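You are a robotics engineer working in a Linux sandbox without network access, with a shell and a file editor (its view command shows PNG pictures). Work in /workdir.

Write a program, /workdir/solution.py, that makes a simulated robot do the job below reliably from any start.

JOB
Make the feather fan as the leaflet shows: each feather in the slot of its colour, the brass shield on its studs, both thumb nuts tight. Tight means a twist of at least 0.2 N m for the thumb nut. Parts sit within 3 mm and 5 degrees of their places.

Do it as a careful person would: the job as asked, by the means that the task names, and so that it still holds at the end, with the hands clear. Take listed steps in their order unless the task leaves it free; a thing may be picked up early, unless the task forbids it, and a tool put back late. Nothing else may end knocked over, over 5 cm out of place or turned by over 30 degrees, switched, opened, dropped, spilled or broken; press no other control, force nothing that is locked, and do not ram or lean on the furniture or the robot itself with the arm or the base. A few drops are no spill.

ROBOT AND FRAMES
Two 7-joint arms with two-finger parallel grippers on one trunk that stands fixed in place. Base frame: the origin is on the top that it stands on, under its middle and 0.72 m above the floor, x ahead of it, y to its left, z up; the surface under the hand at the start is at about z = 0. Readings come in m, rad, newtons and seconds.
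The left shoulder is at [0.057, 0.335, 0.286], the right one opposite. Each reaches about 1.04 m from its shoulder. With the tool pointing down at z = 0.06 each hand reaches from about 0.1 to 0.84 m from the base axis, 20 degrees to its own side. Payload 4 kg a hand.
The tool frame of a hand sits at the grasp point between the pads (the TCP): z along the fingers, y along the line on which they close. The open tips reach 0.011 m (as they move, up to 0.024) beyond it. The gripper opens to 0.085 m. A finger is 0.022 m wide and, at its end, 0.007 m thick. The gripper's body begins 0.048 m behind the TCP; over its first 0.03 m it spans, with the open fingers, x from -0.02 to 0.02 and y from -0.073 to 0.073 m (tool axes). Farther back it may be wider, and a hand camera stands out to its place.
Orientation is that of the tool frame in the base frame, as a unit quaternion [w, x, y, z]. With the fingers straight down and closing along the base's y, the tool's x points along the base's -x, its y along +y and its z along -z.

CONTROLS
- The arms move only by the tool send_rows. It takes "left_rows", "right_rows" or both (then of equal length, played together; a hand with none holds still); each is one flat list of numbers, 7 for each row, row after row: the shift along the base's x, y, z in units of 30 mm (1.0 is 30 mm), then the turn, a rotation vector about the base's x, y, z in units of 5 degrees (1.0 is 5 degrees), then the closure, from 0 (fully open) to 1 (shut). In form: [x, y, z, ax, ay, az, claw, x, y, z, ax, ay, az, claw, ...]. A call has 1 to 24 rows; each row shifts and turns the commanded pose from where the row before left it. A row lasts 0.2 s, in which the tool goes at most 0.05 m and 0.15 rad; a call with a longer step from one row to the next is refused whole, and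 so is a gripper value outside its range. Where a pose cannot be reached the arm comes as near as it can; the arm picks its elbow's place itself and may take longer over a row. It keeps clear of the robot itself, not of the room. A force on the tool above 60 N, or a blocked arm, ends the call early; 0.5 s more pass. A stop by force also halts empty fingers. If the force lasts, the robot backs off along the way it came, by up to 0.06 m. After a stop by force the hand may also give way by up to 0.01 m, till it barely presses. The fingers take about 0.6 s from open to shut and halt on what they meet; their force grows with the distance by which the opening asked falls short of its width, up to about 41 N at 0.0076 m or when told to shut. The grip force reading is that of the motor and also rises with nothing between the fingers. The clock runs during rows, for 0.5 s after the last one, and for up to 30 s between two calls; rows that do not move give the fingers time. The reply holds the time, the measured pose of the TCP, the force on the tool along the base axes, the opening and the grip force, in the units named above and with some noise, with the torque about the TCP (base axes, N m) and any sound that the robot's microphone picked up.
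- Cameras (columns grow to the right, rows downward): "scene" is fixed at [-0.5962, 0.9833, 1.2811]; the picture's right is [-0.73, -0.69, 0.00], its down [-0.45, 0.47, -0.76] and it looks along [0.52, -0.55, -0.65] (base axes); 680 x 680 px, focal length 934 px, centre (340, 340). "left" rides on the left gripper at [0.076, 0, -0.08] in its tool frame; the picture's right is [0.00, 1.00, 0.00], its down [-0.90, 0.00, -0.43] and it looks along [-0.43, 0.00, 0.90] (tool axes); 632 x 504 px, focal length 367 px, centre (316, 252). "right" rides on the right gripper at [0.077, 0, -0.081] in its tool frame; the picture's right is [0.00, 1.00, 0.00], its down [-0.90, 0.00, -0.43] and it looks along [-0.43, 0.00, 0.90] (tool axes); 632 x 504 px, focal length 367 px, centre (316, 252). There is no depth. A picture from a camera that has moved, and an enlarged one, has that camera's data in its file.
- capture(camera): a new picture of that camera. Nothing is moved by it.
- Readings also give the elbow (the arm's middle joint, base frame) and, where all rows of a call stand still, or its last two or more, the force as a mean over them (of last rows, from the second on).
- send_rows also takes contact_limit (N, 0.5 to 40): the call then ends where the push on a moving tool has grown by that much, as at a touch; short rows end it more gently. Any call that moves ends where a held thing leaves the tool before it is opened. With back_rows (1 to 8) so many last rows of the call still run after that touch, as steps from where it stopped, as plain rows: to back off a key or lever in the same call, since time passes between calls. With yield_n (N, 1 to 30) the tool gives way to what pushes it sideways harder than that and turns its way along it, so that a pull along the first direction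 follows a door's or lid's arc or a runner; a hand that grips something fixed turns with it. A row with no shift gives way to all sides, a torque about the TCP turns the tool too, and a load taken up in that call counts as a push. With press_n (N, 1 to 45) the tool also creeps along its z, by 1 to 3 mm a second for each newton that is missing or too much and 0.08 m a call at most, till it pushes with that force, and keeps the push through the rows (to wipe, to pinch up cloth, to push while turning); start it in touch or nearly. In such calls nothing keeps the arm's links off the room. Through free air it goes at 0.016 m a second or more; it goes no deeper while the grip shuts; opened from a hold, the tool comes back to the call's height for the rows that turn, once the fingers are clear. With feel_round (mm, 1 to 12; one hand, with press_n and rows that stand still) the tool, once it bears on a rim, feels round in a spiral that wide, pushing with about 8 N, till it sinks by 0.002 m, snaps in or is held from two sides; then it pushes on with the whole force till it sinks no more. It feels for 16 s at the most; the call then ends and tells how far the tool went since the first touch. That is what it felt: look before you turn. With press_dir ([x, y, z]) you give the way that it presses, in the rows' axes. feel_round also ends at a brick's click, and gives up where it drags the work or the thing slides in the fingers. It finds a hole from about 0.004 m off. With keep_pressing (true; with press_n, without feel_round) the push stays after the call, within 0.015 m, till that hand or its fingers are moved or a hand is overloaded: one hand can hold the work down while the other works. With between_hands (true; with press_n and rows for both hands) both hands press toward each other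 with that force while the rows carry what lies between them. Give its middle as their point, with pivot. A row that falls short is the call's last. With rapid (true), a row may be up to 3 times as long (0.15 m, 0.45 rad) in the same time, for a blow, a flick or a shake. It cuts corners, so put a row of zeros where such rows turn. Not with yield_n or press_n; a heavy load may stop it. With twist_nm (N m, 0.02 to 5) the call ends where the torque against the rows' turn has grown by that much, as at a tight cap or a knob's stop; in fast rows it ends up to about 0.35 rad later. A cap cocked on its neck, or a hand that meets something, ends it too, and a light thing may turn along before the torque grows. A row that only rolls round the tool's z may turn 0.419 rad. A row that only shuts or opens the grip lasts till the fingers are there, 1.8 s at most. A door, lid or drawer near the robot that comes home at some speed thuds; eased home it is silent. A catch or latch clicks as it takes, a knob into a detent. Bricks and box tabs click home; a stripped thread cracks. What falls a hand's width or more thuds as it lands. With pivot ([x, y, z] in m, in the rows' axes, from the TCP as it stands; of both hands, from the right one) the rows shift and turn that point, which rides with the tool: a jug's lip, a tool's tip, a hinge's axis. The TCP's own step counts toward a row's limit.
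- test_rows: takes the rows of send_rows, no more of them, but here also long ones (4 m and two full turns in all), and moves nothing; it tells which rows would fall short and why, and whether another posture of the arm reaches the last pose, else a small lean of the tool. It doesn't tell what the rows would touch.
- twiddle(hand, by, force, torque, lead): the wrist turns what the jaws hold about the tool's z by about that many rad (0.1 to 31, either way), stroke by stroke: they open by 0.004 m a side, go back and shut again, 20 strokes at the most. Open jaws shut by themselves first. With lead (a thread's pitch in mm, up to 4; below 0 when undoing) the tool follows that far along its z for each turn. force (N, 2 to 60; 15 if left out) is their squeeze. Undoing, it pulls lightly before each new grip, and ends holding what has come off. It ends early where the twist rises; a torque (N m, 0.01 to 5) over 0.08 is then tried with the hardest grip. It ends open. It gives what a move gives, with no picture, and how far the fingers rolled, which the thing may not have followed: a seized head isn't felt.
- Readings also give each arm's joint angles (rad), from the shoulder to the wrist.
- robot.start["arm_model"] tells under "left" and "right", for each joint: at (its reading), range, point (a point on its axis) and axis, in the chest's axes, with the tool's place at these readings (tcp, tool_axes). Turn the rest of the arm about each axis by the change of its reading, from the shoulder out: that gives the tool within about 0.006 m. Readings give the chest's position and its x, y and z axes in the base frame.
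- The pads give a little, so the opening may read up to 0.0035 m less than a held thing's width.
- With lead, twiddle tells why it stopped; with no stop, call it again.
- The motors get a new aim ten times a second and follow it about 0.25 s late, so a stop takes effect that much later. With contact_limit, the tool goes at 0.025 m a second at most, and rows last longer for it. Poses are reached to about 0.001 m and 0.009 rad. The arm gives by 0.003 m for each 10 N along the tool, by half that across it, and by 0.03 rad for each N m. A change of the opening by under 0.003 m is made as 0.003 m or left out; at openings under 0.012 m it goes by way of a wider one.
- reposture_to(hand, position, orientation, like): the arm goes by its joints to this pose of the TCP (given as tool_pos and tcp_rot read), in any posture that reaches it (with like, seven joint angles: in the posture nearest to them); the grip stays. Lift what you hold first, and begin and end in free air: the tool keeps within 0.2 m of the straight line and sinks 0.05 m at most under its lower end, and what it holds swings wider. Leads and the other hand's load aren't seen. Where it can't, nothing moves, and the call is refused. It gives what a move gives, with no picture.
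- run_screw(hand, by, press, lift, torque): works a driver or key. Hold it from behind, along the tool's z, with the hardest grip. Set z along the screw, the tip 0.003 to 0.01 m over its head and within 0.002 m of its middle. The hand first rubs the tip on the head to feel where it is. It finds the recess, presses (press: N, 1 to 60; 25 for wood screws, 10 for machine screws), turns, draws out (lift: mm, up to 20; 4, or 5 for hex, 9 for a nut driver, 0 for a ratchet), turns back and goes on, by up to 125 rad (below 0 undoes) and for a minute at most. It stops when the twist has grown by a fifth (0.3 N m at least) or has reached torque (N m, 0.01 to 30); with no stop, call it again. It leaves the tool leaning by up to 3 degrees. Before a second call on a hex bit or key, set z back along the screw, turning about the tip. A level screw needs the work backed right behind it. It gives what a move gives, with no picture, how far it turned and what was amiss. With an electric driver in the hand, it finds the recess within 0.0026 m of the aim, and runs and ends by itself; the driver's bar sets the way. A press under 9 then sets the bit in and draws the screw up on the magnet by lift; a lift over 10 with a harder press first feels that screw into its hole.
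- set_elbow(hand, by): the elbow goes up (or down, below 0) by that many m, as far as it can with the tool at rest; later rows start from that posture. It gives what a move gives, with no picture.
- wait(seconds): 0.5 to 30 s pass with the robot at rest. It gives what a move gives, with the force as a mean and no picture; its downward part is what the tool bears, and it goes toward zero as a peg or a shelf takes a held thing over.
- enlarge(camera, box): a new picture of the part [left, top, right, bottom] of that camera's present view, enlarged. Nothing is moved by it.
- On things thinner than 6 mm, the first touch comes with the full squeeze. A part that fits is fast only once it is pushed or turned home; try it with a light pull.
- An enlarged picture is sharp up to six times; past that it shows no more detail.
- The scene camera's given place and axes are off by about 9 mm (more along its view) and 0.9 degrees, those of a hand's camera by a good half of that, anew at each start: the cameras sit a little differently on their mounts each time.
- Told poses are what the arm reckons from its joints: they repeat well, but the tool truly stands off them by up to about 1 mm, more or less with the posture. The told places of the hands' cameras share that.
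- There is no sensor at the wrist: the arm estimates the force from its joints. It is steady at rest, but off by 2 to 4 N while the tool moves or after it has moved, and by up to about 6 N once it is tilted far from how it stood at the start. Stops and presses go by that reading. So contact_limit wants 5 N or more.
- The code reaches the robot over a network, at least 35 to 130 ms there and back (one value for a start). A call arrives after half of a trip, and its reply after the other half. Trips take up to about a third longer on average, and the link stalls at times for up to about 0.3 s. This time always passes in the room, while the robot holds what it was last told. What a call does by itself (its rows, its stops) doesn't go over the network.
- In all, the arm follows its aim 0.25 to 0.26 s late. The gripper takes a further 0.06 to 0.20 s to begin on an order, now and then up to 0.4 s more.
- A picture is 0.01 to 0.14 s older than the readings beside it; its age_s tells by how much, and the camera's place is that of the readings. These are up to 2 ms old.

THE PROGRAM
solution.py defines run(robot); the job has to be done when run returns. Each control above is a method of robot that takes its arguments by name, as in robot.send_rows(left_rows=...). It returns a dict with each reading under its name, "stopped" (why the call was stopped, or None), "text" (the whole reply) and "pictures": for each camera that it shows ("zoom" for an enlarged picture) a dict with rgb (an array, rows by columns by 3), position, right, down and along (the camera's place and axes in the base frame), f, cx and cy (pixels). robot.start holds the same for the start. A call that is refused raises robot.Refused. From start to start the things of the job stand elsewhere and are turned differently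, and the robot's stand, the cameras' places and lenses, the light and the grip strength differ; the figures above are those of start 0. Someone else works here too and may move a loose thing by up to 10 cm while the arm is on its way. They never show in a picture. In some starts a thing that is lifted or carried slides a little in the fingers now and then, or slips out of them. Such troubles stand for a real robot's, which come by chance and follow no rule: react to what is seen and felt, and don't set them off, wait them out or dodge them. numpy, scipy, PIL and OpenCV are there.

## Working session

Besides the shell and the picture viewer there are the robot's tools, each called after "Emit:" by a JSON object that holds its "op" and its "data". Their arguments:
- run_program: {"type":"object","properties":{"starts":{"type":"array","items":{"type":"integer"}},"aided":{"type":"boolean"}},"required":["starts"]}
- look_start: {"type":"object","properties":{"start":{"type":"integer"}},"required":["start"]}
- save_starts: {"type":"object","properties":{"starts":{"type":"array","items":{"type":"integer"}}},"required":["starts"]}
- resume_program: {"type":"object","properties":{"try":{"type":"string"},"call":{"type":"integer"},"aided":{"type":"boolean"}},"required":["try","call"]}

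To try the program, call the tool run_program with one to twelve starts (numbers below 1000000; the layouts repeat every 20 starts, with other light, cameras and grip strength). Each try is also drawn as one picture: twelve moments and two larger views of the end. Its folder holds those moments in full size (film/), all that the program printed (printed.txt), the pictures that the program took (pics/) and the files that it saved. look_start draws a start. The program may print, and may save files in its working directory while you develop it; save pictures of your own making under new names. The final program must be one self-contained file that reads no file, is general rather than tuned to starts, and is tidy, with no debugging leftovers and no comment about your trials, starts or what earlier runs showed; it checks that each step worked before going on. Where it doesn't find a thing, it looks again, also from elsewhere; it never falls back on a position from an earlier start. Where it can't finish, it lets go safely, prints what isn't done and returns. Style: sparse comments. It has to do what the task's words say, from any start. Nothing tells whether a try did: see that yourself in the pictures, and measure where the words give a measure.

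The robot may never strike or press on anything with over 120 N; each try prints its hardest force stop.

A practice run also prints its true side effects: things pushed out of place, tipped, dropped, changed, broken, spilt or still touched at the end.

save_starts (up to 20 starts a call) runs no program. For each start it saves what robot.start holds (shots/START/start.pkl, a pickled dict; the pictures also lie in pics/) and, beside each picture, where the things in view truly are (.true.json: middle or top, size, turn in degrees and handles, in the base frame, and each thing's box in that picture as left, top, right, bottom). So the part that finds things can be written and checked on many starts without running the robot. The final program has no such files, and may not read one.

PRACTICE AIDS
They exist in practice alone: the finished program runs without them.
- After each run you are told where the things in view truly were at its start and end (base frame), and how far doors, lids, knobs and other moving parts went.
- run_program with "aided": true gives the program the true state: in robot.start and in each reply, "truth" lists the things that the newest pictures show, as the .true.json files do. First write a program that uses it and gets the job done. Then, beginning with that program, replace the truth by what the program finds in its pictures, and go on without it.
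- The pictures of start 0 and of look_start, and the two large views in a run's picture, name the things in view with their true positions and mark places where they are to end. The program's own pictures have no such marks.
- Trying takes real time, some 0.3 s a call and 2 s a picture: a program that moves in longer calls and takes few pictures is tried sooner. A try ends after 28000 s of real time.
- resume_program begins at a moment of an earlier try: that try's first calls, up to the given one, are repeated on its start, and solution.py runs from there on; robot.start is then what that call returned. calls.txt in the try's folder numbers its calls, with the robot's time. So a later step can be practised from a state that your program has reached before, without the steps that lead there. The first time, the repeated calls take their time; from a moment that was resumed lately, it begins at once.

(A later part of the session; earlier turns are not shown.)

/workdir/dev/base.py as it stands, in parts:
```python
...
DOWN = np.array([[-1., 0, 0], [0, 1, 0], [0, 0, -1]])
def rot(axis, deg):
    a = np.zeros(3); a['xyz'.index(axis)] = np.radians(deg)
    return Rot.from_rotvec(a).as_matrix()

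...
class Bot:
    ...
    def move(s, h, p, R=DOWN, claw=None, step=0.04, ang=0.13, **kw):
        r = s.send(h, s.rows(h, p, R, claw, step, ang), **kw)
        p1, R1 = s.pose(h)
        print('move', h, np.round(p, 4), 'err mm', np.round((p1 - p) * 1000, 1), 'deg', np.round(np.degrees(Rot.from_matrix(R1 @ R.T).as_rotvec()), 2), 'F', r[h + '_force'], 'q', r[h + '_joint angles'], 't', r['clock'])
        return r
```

Emit:
{"op": "run_program", "data": {"starts": [0], "aided": true}}

```text
start 0: the program ran to its end; ended at 14 s after 21 calls; force stops 0; side effects: none; picture: runs/003_start0/film.png
truly, at the start (base frame, m): marble fan foot middle [0.31, 0.085, 0.045], turned -90.0 degrees; red feather middle [0.3, 0.389, 0.098], turned -90.0 degrees; green feather middle [0.38, 0.419, 0.098], turned -90.0 degrees; brown feather middle [0.3, 0.265, 0.098], turned -90.0 degrees; brown feather middle [0.38, 0.295, 0.098], turned -90.0 degrees; green feather middle [0.38, 0.357, 0.098], turned -90.0 degrees; red feather middle [0.3, 0.327, 0.098], turned -90.0 degrees; yellow feather middle [0.38, -0.265, 0.076], turned -90.0 degrees; blue feather middle [0.3, -0.235, 0.076], turned -90.0 degrees; white feather middle [0.38, -0.327, 0.076], turned -90.0 degrees; blue feather middle [0.3, -0.359, 0.076], turned -90.0 degrees; yellow feather middle [0.3, -0.297, 0.076], turned -90.0 degrees; brass shield middle [0.215, -0.29, 0.044], turned -90.0 degrees; thumb nut middle [0.215, 0.27, 0.016], turned -90.0 degrees; thumb nut middle [0.215, 0.34, 0.016], turned -90.0 degrees; feather fan leaflet middle [0.602, -0.293, 0.133], turned -90.0 degrees
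truly, at the end (base frame, m): marble fan foot middle [0.31, 0.085, 0.045], turned -90.0 degrees; red feather middle [0.3, 0.389, 0.098], turned -90.0 degrees; green feather middle [0.38, 0.419, 0.098], turned -90.0 degrees; brown feather middle [0.3, 0.265, 0.098], turned -90.0 degrees; brown feather middle [0.38, 0.295, 0.098], turned -90.0 degrees; green feather middle [0.38, 0.357, 0.098], turned -90.0 degrees; red feather middle [0.3, 0.327, 0.098], turned -90.0 degrees; yellow feather middle [0.38, -0.265, 0.076], turned -90.0 degrees; blue feather middle [0.3, -0.235, 0.076], turned -90.0 degrees; white feather middle [0.38, -0.327, 0.076], turned -90.0 degrees; blue feather middle [0.3, -0.359, 0.076], turned -90.0 degrees; yellow feather middle [0.3, -0.297, 0.076], turned -90.0 degrees; brass shield middle [0.215, -0.29, 0.044], turned -90.0 degrees; thumb nut middle [0.215, 0.27, 0.016], turned -90.0 degrees; thumb nut middle [0.215, 0.34, 0.016], turned -90.0 degrees; feather fan leaflet middle [0.602, -0.293, 0.133], turned -90.0 degrees
.3 ] err mm [-0.3 -0.1 -0.5] deg [ 0.26 -0.06  0.32] F [0.8, 0.7, 0.1] q [-0.033, -0.408, -0.141, 2.361, 0.005, 0.574, 3.028] t 1.7
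clock: 1.7
left_tool_pos: [0.4758, 0.2626, 0.3299]
left_tcp_rot: [0.0, 0.0, 1.0, 0.0]
left_force: [-0.4, 0.0, 0.5]
left_ft_torque: [-0.01, -0.06, 0.0]
left_opening: 0.0851
left_grasp_force: 0.1
left_joint angles: [-0.492, 0.421, -0.988, 1.447, 0.351, 1.459, 2.648]
left_elbow: [0.2029, 0.4161, 0.6721]
right_tool_pos: [0.3597, -0.3001, 0.2995]
right_tcp_rot: [0.301, -0.002, 0.953, 0.003]
right_force: [0.8, 0.7, 0.1]
right_ft_torque: [0.1, 0.15, -0.03]
right_opening: 0.0851
right_grasp_force: 0.0
right_joint angles: [-0.033, -0.408, -0.141, 2.361, 0.005, 0.574, 3.028]
right_elbow: [-0.108, -0.33, 0.672]
right joints allow a turn about the tool's z of: [6.283, -1.745]
chest position: [0.0001, -0.0001, 0.2858]
chest axes: [[1.0, -0.0001, 0.0], [0.0001, 1.0, 0.0], [0.0, 0.0, 1.0]]
dict_keys(['stopped', 'text', 'clock', 'left_tool_pos', 'left_tcp_rot', 'left_force', 'left_ft_torque', 'left_opening', 'left_grasp_force', 'left_joint angles', 'left_elbow', 'right_tool_pos', 'right_tcp_rot', 'right_force', 'right_ft_torque', 'right_opening', 'right_grasp_force', 'right_joint angles', 'right_elbow', "right joints allow a turn about the tool's z of", 'chest position', 'chest axes', 'truth', 'pictures']) dict_keys([])
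taken
dict_keys(['stopped', 'text', 'taken', 'truth', 'pictures'])
move right [ 0.3 -0.3  0.3] err mm [0.5 0.3 1. ] deg [-0.46 -0.11 -0.11] F [2.3, -1.1, 0.8] q [0.143, -0.14, 0.012, 2.007, 0.009, 1.274, 3.007] t 3.4
move right [ 0.28 -0.29  0.2 ] err mm [-0.1  0.2 -1.4] deg [-0.11  0.   -0.11] F [0.2, -1.9, 1.5] q [0.164, -0.049, -0.012, 2.3, 0.002, 0.89, 2.962] t 4.6
move left [0.36  0.085 0.2  ] err mm [-0.1 -0.3 -0.7] deg [0.11 0.   0.  ] F [0.9, 0.3, 0.2] q [0.023, 0.471, -0.929, 1.84, 0.435, 1.051, 2.019] t 6.8
move left [0.32  0.085 0.13 ] err mm [0.  0.8 0.7] deg [ 0.   -0.11  0.  ] F [-1.0, -1.4, 1.4] q [0.136, 0.52, -0.848, 2.04, 0.539, 0.815, 1.838] t 7.8
move left [0.25  0.085 0.13 ] err mm [ 1.2 -0.7  0. ] deg [ 0.02  0.04 -0.11] F [-0.1, 1.2, -2.5] q [1.004, 0.297, -0.386, 2.396, 1.021, 0.642, 0.881] t 9.4
move left [0.25  0.085 0.3  ] err mm [-0.6  0.2  0.5] deg [ 0.   -0.11 -0.11] F [-0.3, -0.4, 0.5] q [0.482, 0.038, -0.442, 1.848, 0.019, 1.257, 2.215] t 11.8
move left [0.25 0.33 0.26] err mm [ 0.   0.8 -1.4] deg [-0.34  0.23  0.23] F [0.1, -1.4, 0.0] q [0.244, -0.241, 0.199, 2.224, 0.047, 1.159, 3.068] t 13.9
```

```bash
cd /workdir/runs/003_start0; ls -R; cat calls.txt; head -c 1500 printed.txt
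```

```text
.:
calls.txt
film
film.png
pics
printed.txt
solution.py

./film:
00_0s.png
01_0s.png
02_7s.png
03_7s.png
04_7s.png
05_14s.png
06_14s.png
07_14s.png
08_14s.png
09_14s.png
10_14s.png
11_14s.png

./pics:
000_left.json
000_left.png
000_right.json
000_right.png
000_scene.json
000_scene.png
002_right.json
002_right.png
003_zoom.json
003_zoom.png
005_right.json
005_right.png
007_right.json
007_right.png
010_left.json
010_left.png
012_left.json
012_left.png
014_left.json
014_left.png
018_left.json
018_left.png
019_scene.json
019_scene.png
020_zoom.json
020_zoom.png
021_zoom.json
021_zoom.png
022_zoom.json
022_zoom.png
023_zoom.json
023_zoom.png
1 1.7 s send_rows
2 1.8 s capture
3 1.8 s enlarge
4 3.4 s send_rows
5 3.4 s capture
6 4.6 s send_rows
7 4.7 s capture
8 6.8 s send_rows
9 6.8 s capture
10 7.8 s send_rows
11 7.8 s capture
12 9.4 s send_rows
13 9.5 s capture
14 11.8 s send_rows
15 13.9 s send_rows
16 14.0 s capture
17 14.0 s capture
18 14.1 s enlarge
19 14.2 s enlarge
20 14.3 s enlarge
21 14.3 s enlarge
dict_keys(['stopped', 'text', 'clock', 'left_tool_pos', 'left_tcp_rot', 'left_force', 'left_ft_torque', 'left_opening', 'left_grasp_force', 'left_joint angles', 'left_elbow', 'right_tool_pos', 'right_tcp_rot', 'right_force', 'right_ft_torque', 'right_opening', 'right_grasp_force', 'right_joint angles', 'right_elbow', 'chest position', 'chest axes', 'truth', 'pictures', 'arm_model'])
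move right [ 0.36 -0.3   0.3 ] err mm [-0.3 -0.1 -0.5] deg [ 0.26 -0.06  0.32] F [0.8, 0.7, 0.1] q [-0.033, -0.408, -0.141, 2.361, 0.005, 0.574, 3.028] t 1.7
clock: 1.7
left_tool_pos: [0.4758, 0.2626, 0.3299]
left_tcp_rot: [0.0, 0.0, 1.0, 0.0]
left_force: [-0.4, 0.0, 0.5]
left_ft_torque: [-0.01, -0.06, 0.0]
left_opening: 0.0851
left_grasp_force: 0.1
left_joint angles: [-0.492, 0.421, -0.988, 1.447, 0.351, 1.459, 2.648]
left_elbow: [0.2029, 0.4161, 0.6721]
right_tool_pos: [0.3597, -0.3001, 0.2995]
right_tcp_rot: [0.301, -0.002, 0.953, 0.003]
right_force: [0.8, 0.7, 0.1]
right_ft_torque: [0.1, 0.15, -0.03]
right_opening: 0.0851
right_grasp_force: 0.0
right_joint angles: [-0.033, -0.408, -0.141, 2.361, 0.005, 0.574, 3.028]
right_elbow: [-0.108, -0.33, 0.672]
right joints allow a turn about the tool's z of: [6.283, -1.745]
chest position: [0.0001, -0.0001, 0.2858]
chest axes: [[1.0, -0.0001, 0.0], [0.0001, 1.0, 0.0], [0.0, 0.0, 1.0]]
dict_keys(['stopped', 'text', 'clock', 'left_tool_pos', 'left_tcp_rot', 'left_force', 'left_ft_torque', 'left_opening', 'left_grasp_force', 'left_joint angles', 'left_elb
```

View /workdir/runs/003_start0/pics/002_right.png

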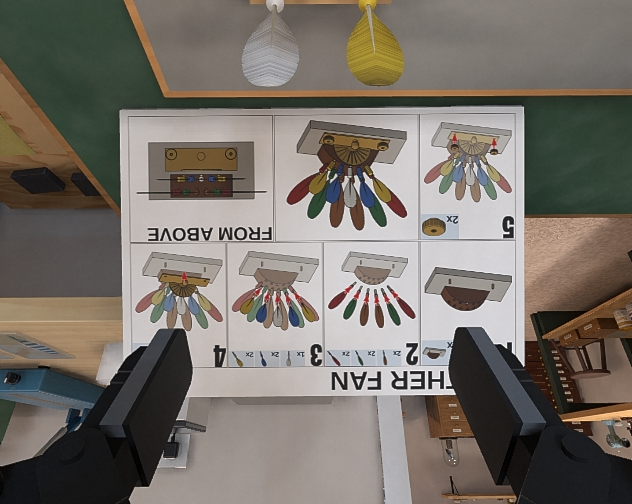

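View /workdir/runs/003_start0/pics/020_zoom.png

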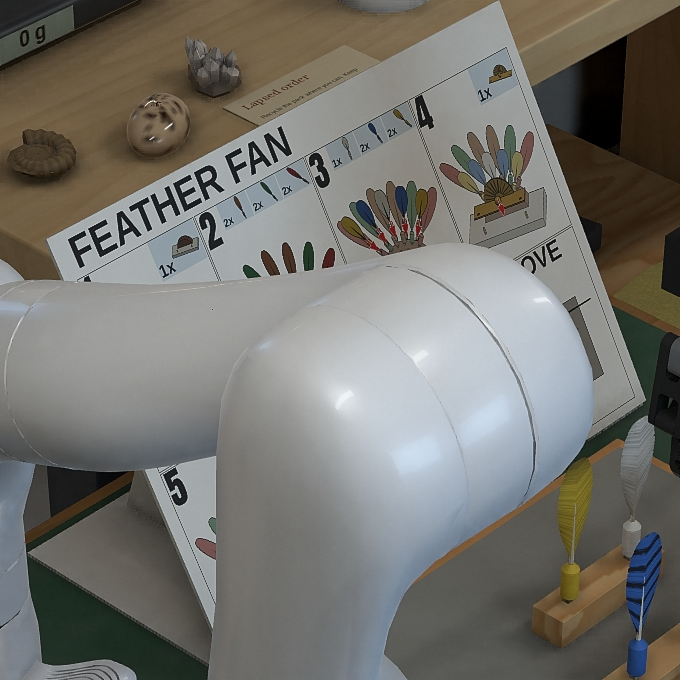

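View /workdir/runs/003_start0/pics/012_left.png

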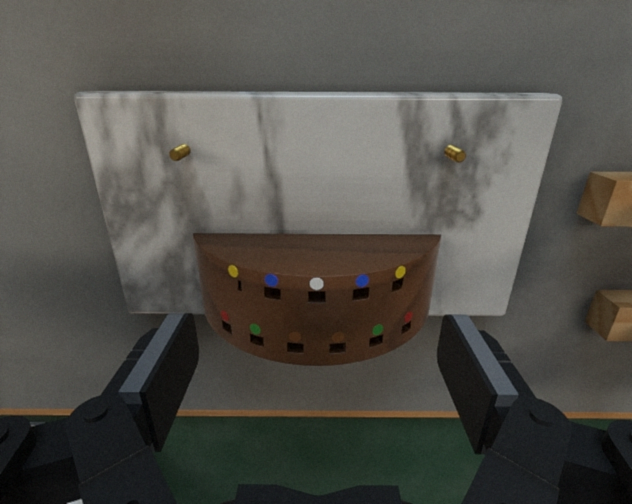

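View /workdir/runs/003_start0/pics/007_right.png

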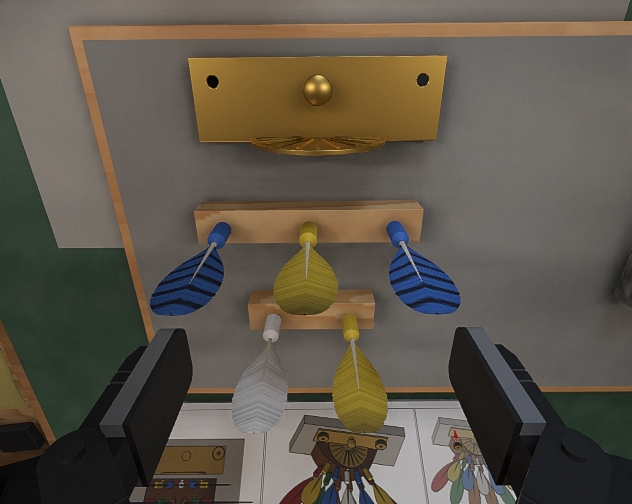

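View /workdir/runs/003_start0/pics/018_left.png

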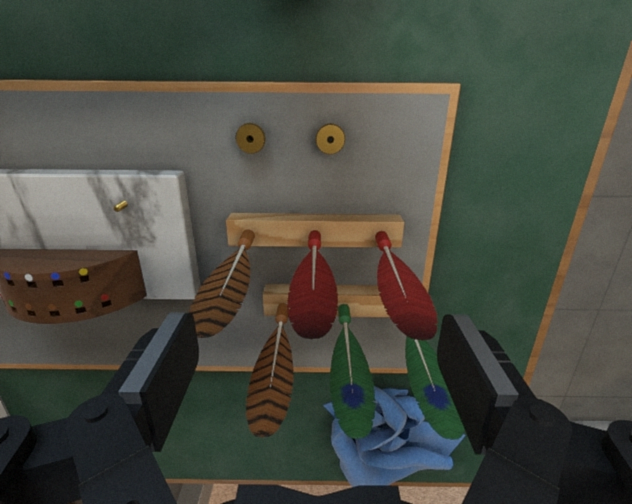

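```bash
cd /workdir; cat dev/base.py > solution.py; cat >> solution.py <<'EOF'

def run(robot):
    b = Bot(robot)
    Z = lambda c, box: robot.enlarge(camera=c, box=box)
    r = b.move('right', [0.36, -0.3, 0.30], rot('y', -35) @ DOWN)
    Z('right', [115, 105, 325, 245]); Z('right', [315, 105, 525, 245]); Z('right', [115, 235, 325, 400]); Z('right', [315, 235, 525, 400])
    b.move('left', [0.32, 0.085, 0.2], DOWN)
    b.move('left', [0.36, 0.085, 0.13], DOWN)
    robot.capture(camera='left')
    Z('left', [170, 80, 460, 311])
    b.move('left', [0.36, 0.04, 0.13], DOWN)
    robot.capture(camera='left')
    b.move('left', [0.36, 0.13, 0.13], DOWN)
    robot.capture(camera='left')
    b.move('left', [0.27, 0.085, 0.2], DOWN)
    b.move('left', [0.25, 0.085, 0.08], rot('y', -30) @ DOWN)
    robot.capture(camera='left')
    b.move('left', [0.25, 0.085, 0.25], DOWN)
    b.move('left', [0.22, 0.305, 0.25], DOWN)
    b.move('left', [0.22, 0.305, 0.10], DOWN)
    robot.capture(camera='left')
    b.move('right', [0.22, -0.29, 0.25], DOWN)
    b.move('right', [0.22, -0.29, 0.12], DOWN)
    robot.capture(camera='right')
EOF
```

```text
(no output)
```

Emit:
{"op": "run_program", "data": {"starts": [2], "aided": true}}

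```text
start 2: the program ran to its end; ended at 23 s after 23 calls; force stops 0; side effects: none; picture: runs/004_start2/film.png
truly, at the start (base frame, m): marble fan foot middle [0.31, 0.085, 0.045], turned -90.0 degrees; red feather middle [0.3, 0.389, 0.098], turned -90.0 degrees; green feather middle [0.38, 0.419, 0.098], turned -90.0 degrees; brown feather middle [0.3, 0.265, 0.098], turned -90.0 degrees; brown feather middle [0.38, 0.295, 0.098], turned -90.0 degrees; green feather middle [0.38, 0.357, 0.098], turned -90.0 degrees; red feather middle [0.3, 0.327, 0.098], turned -90.0 degrees; yellow feather middle [0.38, -0.265, 0.076], turned -90.0 degrees; blue feather middle [0.3, -0.235, 0.076], turned -90.0 degrees; white feather middle [0.38, -0.327, 0.076], turned -90.0 degrees; blue feather middle [0.3, -0.359, 0.076], turned -90.0 degrees; yellow feather middle [0.3, -0.297, 0.076], turned -90.0 degrees; brass shield middle [0.215, -0.29, 0.044], turned -90.0 degrees; thumb nut middle [0.215, 0.27, 0.016], turned -90.0 degrees; thumb nut middle [0.215, 0.34, 0.016], turned -90.0 degrees; feather fan leaflet middle [0.606, -0.282, 0.133], turned -90.0 degrees
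truly, at the end (base frame, m): marble fan foot middle [0.31, 0.085, 0.045], turned -90.0 degrees; red feather middle [0.3, 0.389, 0.098], turned -90.0 degrees; green feather middle [0.38, 0.419, 0.098], turned -90.0 degrees; brown feather middle [0.3, 0.265, 0.098], turned -90.0 degrees; brown feather middle [0.38, 0.295, 0.098], turned -90.0 degrees; green feather middle [0.38, 0.357, 0.098], turned -90.0 degrees; red feather middle [0.3, 0.327, 0.098], turned -90.0 degrees; yellow feather middle [0.38, -0.265, 0.076], turned -90.0 degrees; blue feather middle [0.3, -0.235, 0.076], turned -90.0 degrees; white feather middle [0.38, -0.327, 0.076], turned -90.0 degrees; blue feather middle [0.3, -0.359, 0.076], turned -90.0 degrees; yellow feather middle [0.3, -0.297, 0.076], turned -90.0 degrees; brass shield middle [0.215, -0.29, 0.044], turned -90.0 degrees; thumb nut middle [0.215, 0.27, 0.016], turned -90.0 degrees; thumb nut middle [0.215, 0.34, 0.016], turned -90.0 degrees; feather board middle [0.33, 0.0, 0.016], turned -90.0 degrees
move right [ 0.36 -0.3   0.3 ] err mm [-0.4  0.  -0.5] deg [ 0.36 -0.17 -0.01] F [-0.4, -1.5, -1.0] q [-0.079, -0.41, -0.166, 2.363, -0.033, 0.574, 3.068] t 1.6
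move left [0.32  0.085 0.2  ] err mm [-0.7 -0.7  0.3] deg [ 0.11 -0.23  0.  ] F [-0.6, 1.5, 2.3] q [-0.063, 0.485, -1.143, 1.927, 0.511, 1.059, 1.841] t 4.1
move left [0.36  0.085 0.13 ] err mm [ 0.2  0.3 -0.2] deg [0.23 0.23 0.  ] F [-1.5, 1.5, 1.5] q [0.017, 0.649, -0.988, 1.941, 0.677, 0.932, 1.796] t 5.3
move left [0.36 0.04 0.13] err mm [ 0.2 -0.2 -0.4] deg [-0.11  0.    0.  ] F [-2.0, 1.0, 1.4] q [0.147, 0.691, -0.956, 1.848, 0.682, 0.969, 1.737] t 6.6
move left [0.36 0.13 0.13] err mm [-0.3  0.4  0.8] deg [-0.46 -0.23  0.  ] F [-0.4, -0.8, 1.4] q [-0.134, 0.6, -1.023, 2.035, 0.672, 0.876, 1.876] t 8.0
move left [0.27  0.085 0.2  ] err mm [ 0.5 -0.2 -0.3] deg [0.   0.11 0.  ] F [0.1, 3.7, 1.3] q [-0.052, 0.41, -1.194, 2.021, 0.452, 1.011, 1.78] t 9.7
move left [0.25  0.085 0.08 ] err mm [0.  0.4 0.6] deg [0.19 0.09 0.17] F [0.2, -0.1, 1.5] q [0.99, 0.565, -0.576, 2.473, 1.45, 0.824, 0.281] t 11.9
move left [0.25  0.085 0.25 ] err mm [-0.3  0.  -0.1] deg [-0.23 -0.23 -0.11] F [-1.6, 1.8, 0.7] q [-0.223, 0.417, -1.499, 1.955, 0.454, 1.189, 1.696] t 14.3
move left [0.22  0.305 0.25 ] err mm [-0.1  0.3 -0.6] deg [-0.34  0.   -0.23] F [-0.9, -0.3, 1.8] q [-1.197, 0.799, -2.306, 2.276, 0.562, 1.48, 1.805] t 16.2
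move left [0.22  0.305 0.1  ] err mm [ 0.3 -0.6 46.5] deg [0.57 0.34 0.34] F [-1.6, 2.1, 0.6] q [-0.696, 1.178, -2.201, 2.531, 0.833, 1.576, 1.173] t 18.8
move right [ 0.22 -0.29  0.25] err mm [-0.3  0.1  0. ] deg [-0.11 -0.34  0.  ] F [0.5, -1.3, -1.0] q [0.323, -0.302, 0.054, 2.292, 0.021, 1.147, 2.864] t 20.7
move right [ 0.22 -0.29  0.12] err mm [ 0.6 -0.6 30.4] deg [-0.23  0.   -0.11] F [-1.6, -1.1, -0.7] q [-0.103, -0.068, -0.318, 2.531, -0.028, 0.675, 2.95] t 22.9
```

```bash
cd /workdir/runs/004_start2/pics; ls; python3 -c "
from PIL import Image
import glob
f=sorted(glob.glob('*zoom.png'))
ims=[Image.open(x).rotate(180) for x in f[:4]]
print([i.size for i in ims])
w=ims[0].size[0]
W=Image.new('RGB',(2*w,ims[0].size[1]+ims[2].size[1]))
W.paste(ims[3],(0,0));W.paste(ims[2],(w,0));W.paste(ims[1],(0,ims[2].size[1]));W.paste(ims[0],(w,ims[2].size[1]))
W.save('/workdir/pics/leaflet.png')"
```

```text
000_left.json
000_left.png
000_right.json
000_right.png
000_scene.json
000_scene.png
002_zoom.json
002_zoom.png
003_zoom.json
003_zoom.png
004_zoom.json
004_zoom.png
005_zoom.json
005_zoom.png
009_left.json
009_left.png
010_zoom.json
010_zoom.png
012_left.json
012_left.png
014_left.json
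014_left.png
018_left.json
018_left.png
023_left.json
023_left.png
026_right.json
026_right.png
[(632, 504), (632, 504), (632, 504), (632, 504)]
```

View /workdir/pics/leaflet.png

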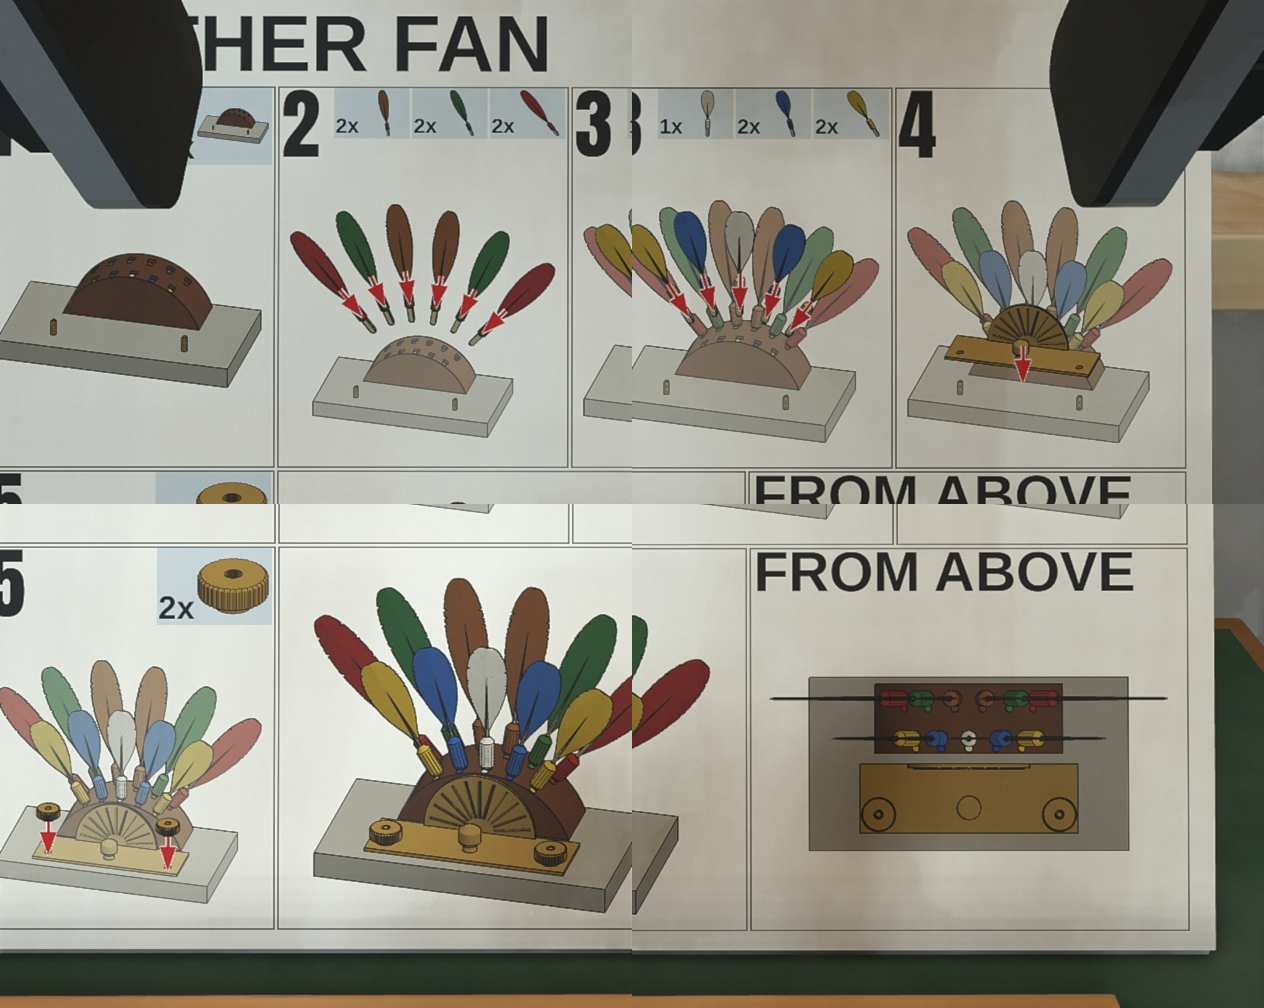

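View /workdir/runs/004_start2/pics/010_zoom.png

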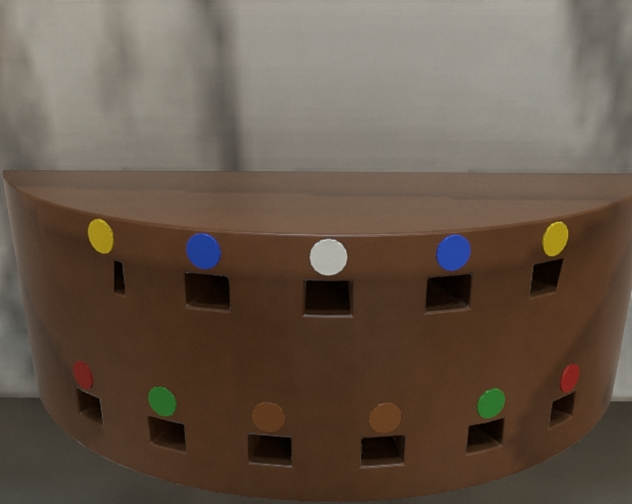

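```bash
cd /workdir; cat > dev/mont.py <<'EOF'
import sys
from PIL import Image
out=sys.argv[1]; cols=int(sys.argv[2]); fs=sys.argv[3:]
sc=1.0
if fs[0].replace('.','').isdigit(): sc=float(fs[0]); fs=fs[1:]
ims=[Image.open(f).convert('RGB') for f in fs]
ims=[i.resize((int(i.size[0]*sc),int(i.size[1]*sc)),Image.LANCZOS) for i in ims]
w=max(i.size[0] for i in ims);h=max(i.size[1] for i in ims)
W=Image.new('RGB',(w*cols,h*((len(ims)+cols-1)//cols)))
for k,i in enumerate(ims): W.paste(i,((k%cols)*w,(k//cols)*h))
W.save(out)
EOF
cd runs/004_start2/pics; python3 /workdir/dev/mont.py /workdir/pics/m.png 3 009_left.png 012_left.png 014_left.png 018_left.png 023_left.png 026_right.png
```

```text
(no output)
```

View /workdir/pics/m.png

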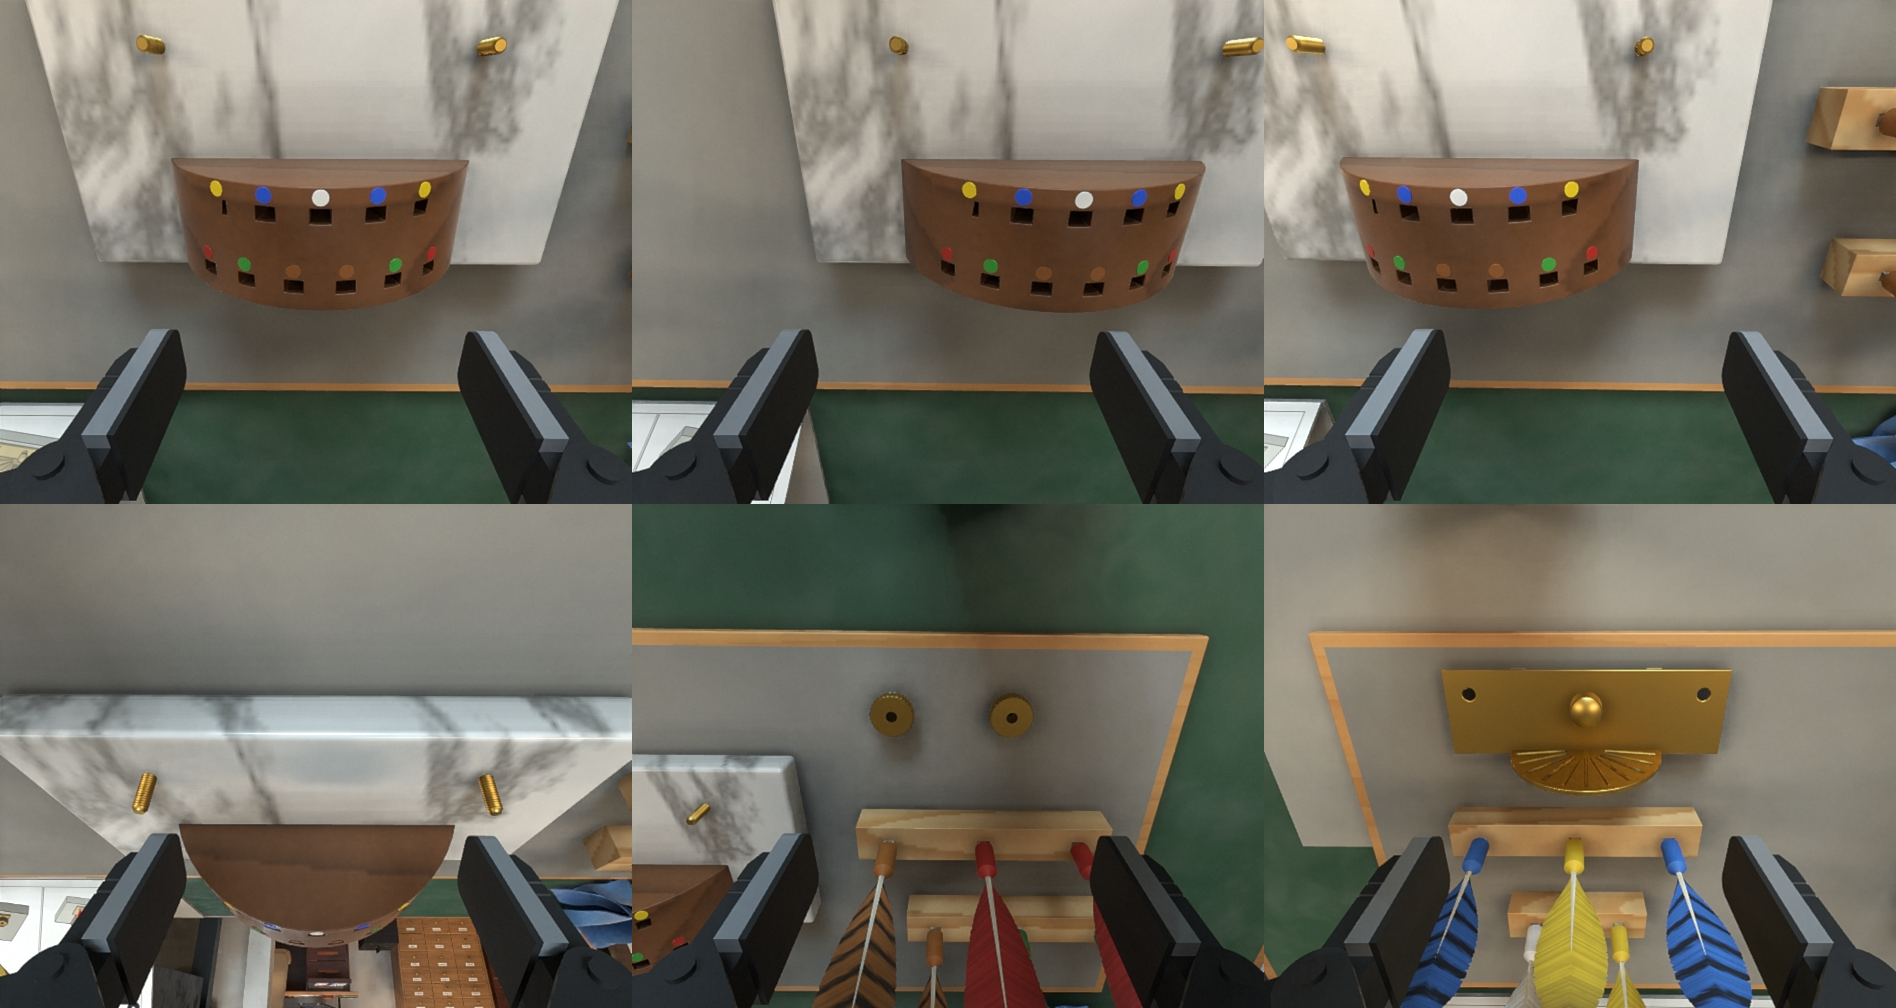

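View /workdir/runs/004_start2/film.png

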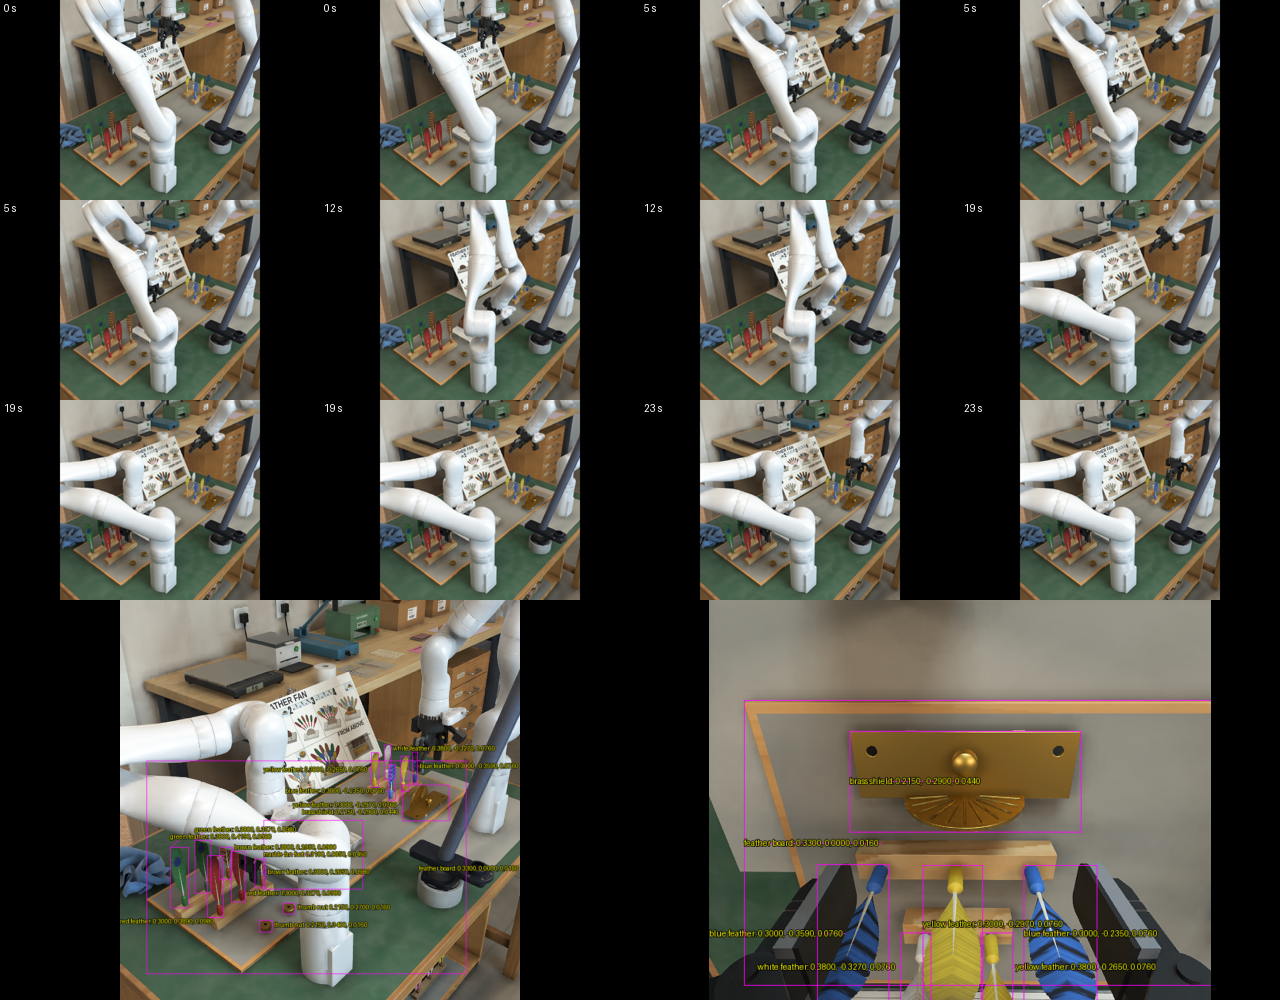

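```bash
cd /workdir; cat > dev/kin.py <<'EOF'
import numpy as np, pickle
from scipy.spatial.transform import Rotation as Rot
from base import *
def skew(a): return np.array([[0,-a[2],a[1]],[a[2],0,-a[0]],[-a[1],a[0],0]])
class Arm:
    def __init__(s, start, h):
        m = start['arm_model'][h]; c = np.array(start['chest position'])
        s.at=np.array(m['at']); s.lim=np.array(m['range']); s.pt=np.array(m['point'])+c
        s.ax=np.array(m['axis']); s.ax/=np.linalg.norm(s.ax,axis=1)[:,None]
        s.tcp=np.array(m['tcp'])+c; s.R=np.array(m['tool_axes']).T
        s.K=[skew(a) for a in s.ax]
    def fk(s,q):
        R=np.eye(3); t=np.zeros(3); P=[];A=[]
        for i in range(7):
            P.append(R@s.pt[i]+t); A.append(R@s.ax[i])
            d=q[i]-s.at[i]; K=s.K[i]; Ri=np.eye(3)+np.sin(d)*K+(1-np.cos(d))*K@K
            t=t+R@(s.pt[i]-Ri@s.pt[i]); R=R@Ri
        return R@s.tcp+t, R@s.R, np.array(P), np.array(A)
    def ik(s,p,R,q,it=60):
        q=np.array(q,float)
        for k in range(it):
            p1,R1,P,A=s.fk(q)
            e=np.r_[p-p1,0.3*Rot.from_matrix(R@R1.T).as_rotvec()]
            if np.linalg.norm(e)<1e-4: return q
            J=np.r_[np.cross(A,p1-P).T,0.3*A.T]
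            dq=J.T@np.linalg.solve(J@J.T+1e-4*np.eye(6),e)
            free=~(((q<=s.lim[:,0]+1e-6)&(dq<0))|((q>=s.lim[:,1]-1e-6)&(dq>0)))
            if not free.all():
                J=J*free; dq=J.T@np.linalg.solve(J@J.T+1e-4*np.eye(6),e)
            dq*=min(1,0.4/np.abs(dq).max())
            q=np.clip(q+dq,s.lim[:,0],s.lim[:,1])
        return None
if __name__=='__main__':
    st=pickle.load(open('/workdir/shots/2/start.pkl','rb'))
    L=Arm(st,'left'); Rr=Arm(st,'right')
    np.set_printoptions(precision=4,suppress=True)
    print(L.fk([0.99, 0.565, -0.576, 2.473, 1.45, 0.824, 0.281])[:2])
    print(L.fk([-1.197, 0.799, -2.306, 2.276, 0.562, 1.48, 1.805])[:2])
    print(Rr.fk([-0.079, -0.41, -0.166, 2.363, -0.033, 0.574, 3.068])[:2])
    print(L.fk(np.zeros(7))); print(Rr.fk(np.zeros(7)))
EOF
cd dev; python3 kin.py; cd ../runs/004_start2/pics; for f in 009_left 010_zoom 012_left 014_left 018_left; do cat $f.json; echo; done
```

```text
(array([0.2501, 0.0858, 0.0806]), array([[-0.8669, -0.0035,  0.4985],
       [-0.0013,  1.    ,  0.0049],
       [-0.4985,  0.0036, -0.8669]]))
(array([0.2197, 0.3055, 0.2494]), array([[-1.    ,  0.0052,  0.0002],
       [ 0.0052,  1.    , -0.0047],
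       [-0.0003, -0.0047, -1.    ]]))
(array([ 0.3593, -0.2998,  0.2988]), array([[-0.819 , -0.0007,  0.5738],
       [ 0.0034,  1.    ,  0.0061],
       [-0.5737,  0.0069, -0.819 ]]))
(array([0.06  , 0.3288, 1.3303]), array([[-1.,  0.,  0.],
       [-0., -1., -0.],
       [ 0., -0.,  1.]]), array([[0.06  , 0.3301, 0.1574],
       [0.06  , 0.3355, 0.2857],
       [0.06  , 0.3418, 0.4961],
       [0.06  , 0.3355, 0.7064],
       [0.06  , 0.3291, 0.9149],
       [0.06  , 0.329 , 1.0208],
       [0.06  , 0.3288, 1.1882]]), array([[ 0.    ,  0.    , -1.    ],
       [ 0.    ,  1.    ,  0.    ],
       [ 0.    , -0.    ,  1.    ],
       [-0.0001,  1.    , -0.    ],
       [ 0.    , -0.    ,  1.    ],
       [-0.0001,  1.    , -0.    ],
       [ 0.    , -0.    ,  1.    ]]))
(array([ 0.06  , -0.3287,  1.3304]), array([[-1.    ,  0.0001, -0.    ],
       [-0.0001, -1.    , -0.    ],
       [-0.    , -0.    ,  1.    ]]), array([[ 0.06  , -0.3299,  0.1574],
       [ 0.06  , -0.3353,  0.2857],
       [ 0.06  , -0.3417,  0.4962],
       [ 0.06  , -0.3353,  0.7065],
       [ 0.06  , -0.3289,  0.9149],
       [ 0.06  , -0.3287,  1.0209],
       [ 0.06  , -0.3286,  1.1883]]), array([[ 0.    ,  0.    ,  1.    ],
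       [-0.    ,  1.    ,  0.    ],
       [ 0.0001, -0.    , -1.    ],
       [-0.    ,  1.    ,  0.    ],
       [ 0.0001,  0.0001, -1.    ],
       [-0.0001,  1.    , -0.    ],
       [ 0.    ,  0.    , -1.    ]]))
{"position": [0.2829, 0.0852, 0.2124], "right": [-0.0004, 1.0, 0.0035], "down": [0.9029, -0.0011, 0.4298], "along": [0.4298, 0.0034, -0.9029], "f": 367.1, "cx": 316.0, "cy": 252.0, "age_s": 0.05}
{"position": [0.2829, 0.0852, 0.2124], "right": [-0.0006, 1.0, 0.0031], "down": [0.9026, -0.0008, 0.4306], "along": [0.4306, 0.0031, -0.9026], "f": 800.0, "cx": 318.2, "cy": 375.1, "age_s": 0.024}
{"position": [0.2823, 0.0402, 0.2115], "right": [-0.0002, 1.0, -0.004], "down": [0.9015, 0.002, 0.4328], "along": [0.4328, -0.0036, -0.9015], "f": 367.1, "cx": 316.0, "cy": 252.0, "age_s": 0.021}
{"position": [0.282, 0.1314, 0.2125], "right": [-0.0008, 1.0, -0.0062], "down": [0.901, 0.0034, 0.4338], "along": [0.4338, -0.0053, -0.901], "f": 367.1, "cx": 316.0, "cy": 252.0, "age_s": 0.018}
{"position": [0.1421, 0.0851, 0.1133], "right": [-0.0034, 1.0, 0.0043], "down": [0.5678, -0.0016, 0.8232], "along": [0.8232, 0.0053, -0.5678], "f": 367.1, "cx": 316.0, "cy": 252.0, "age_s": 0.02}
```

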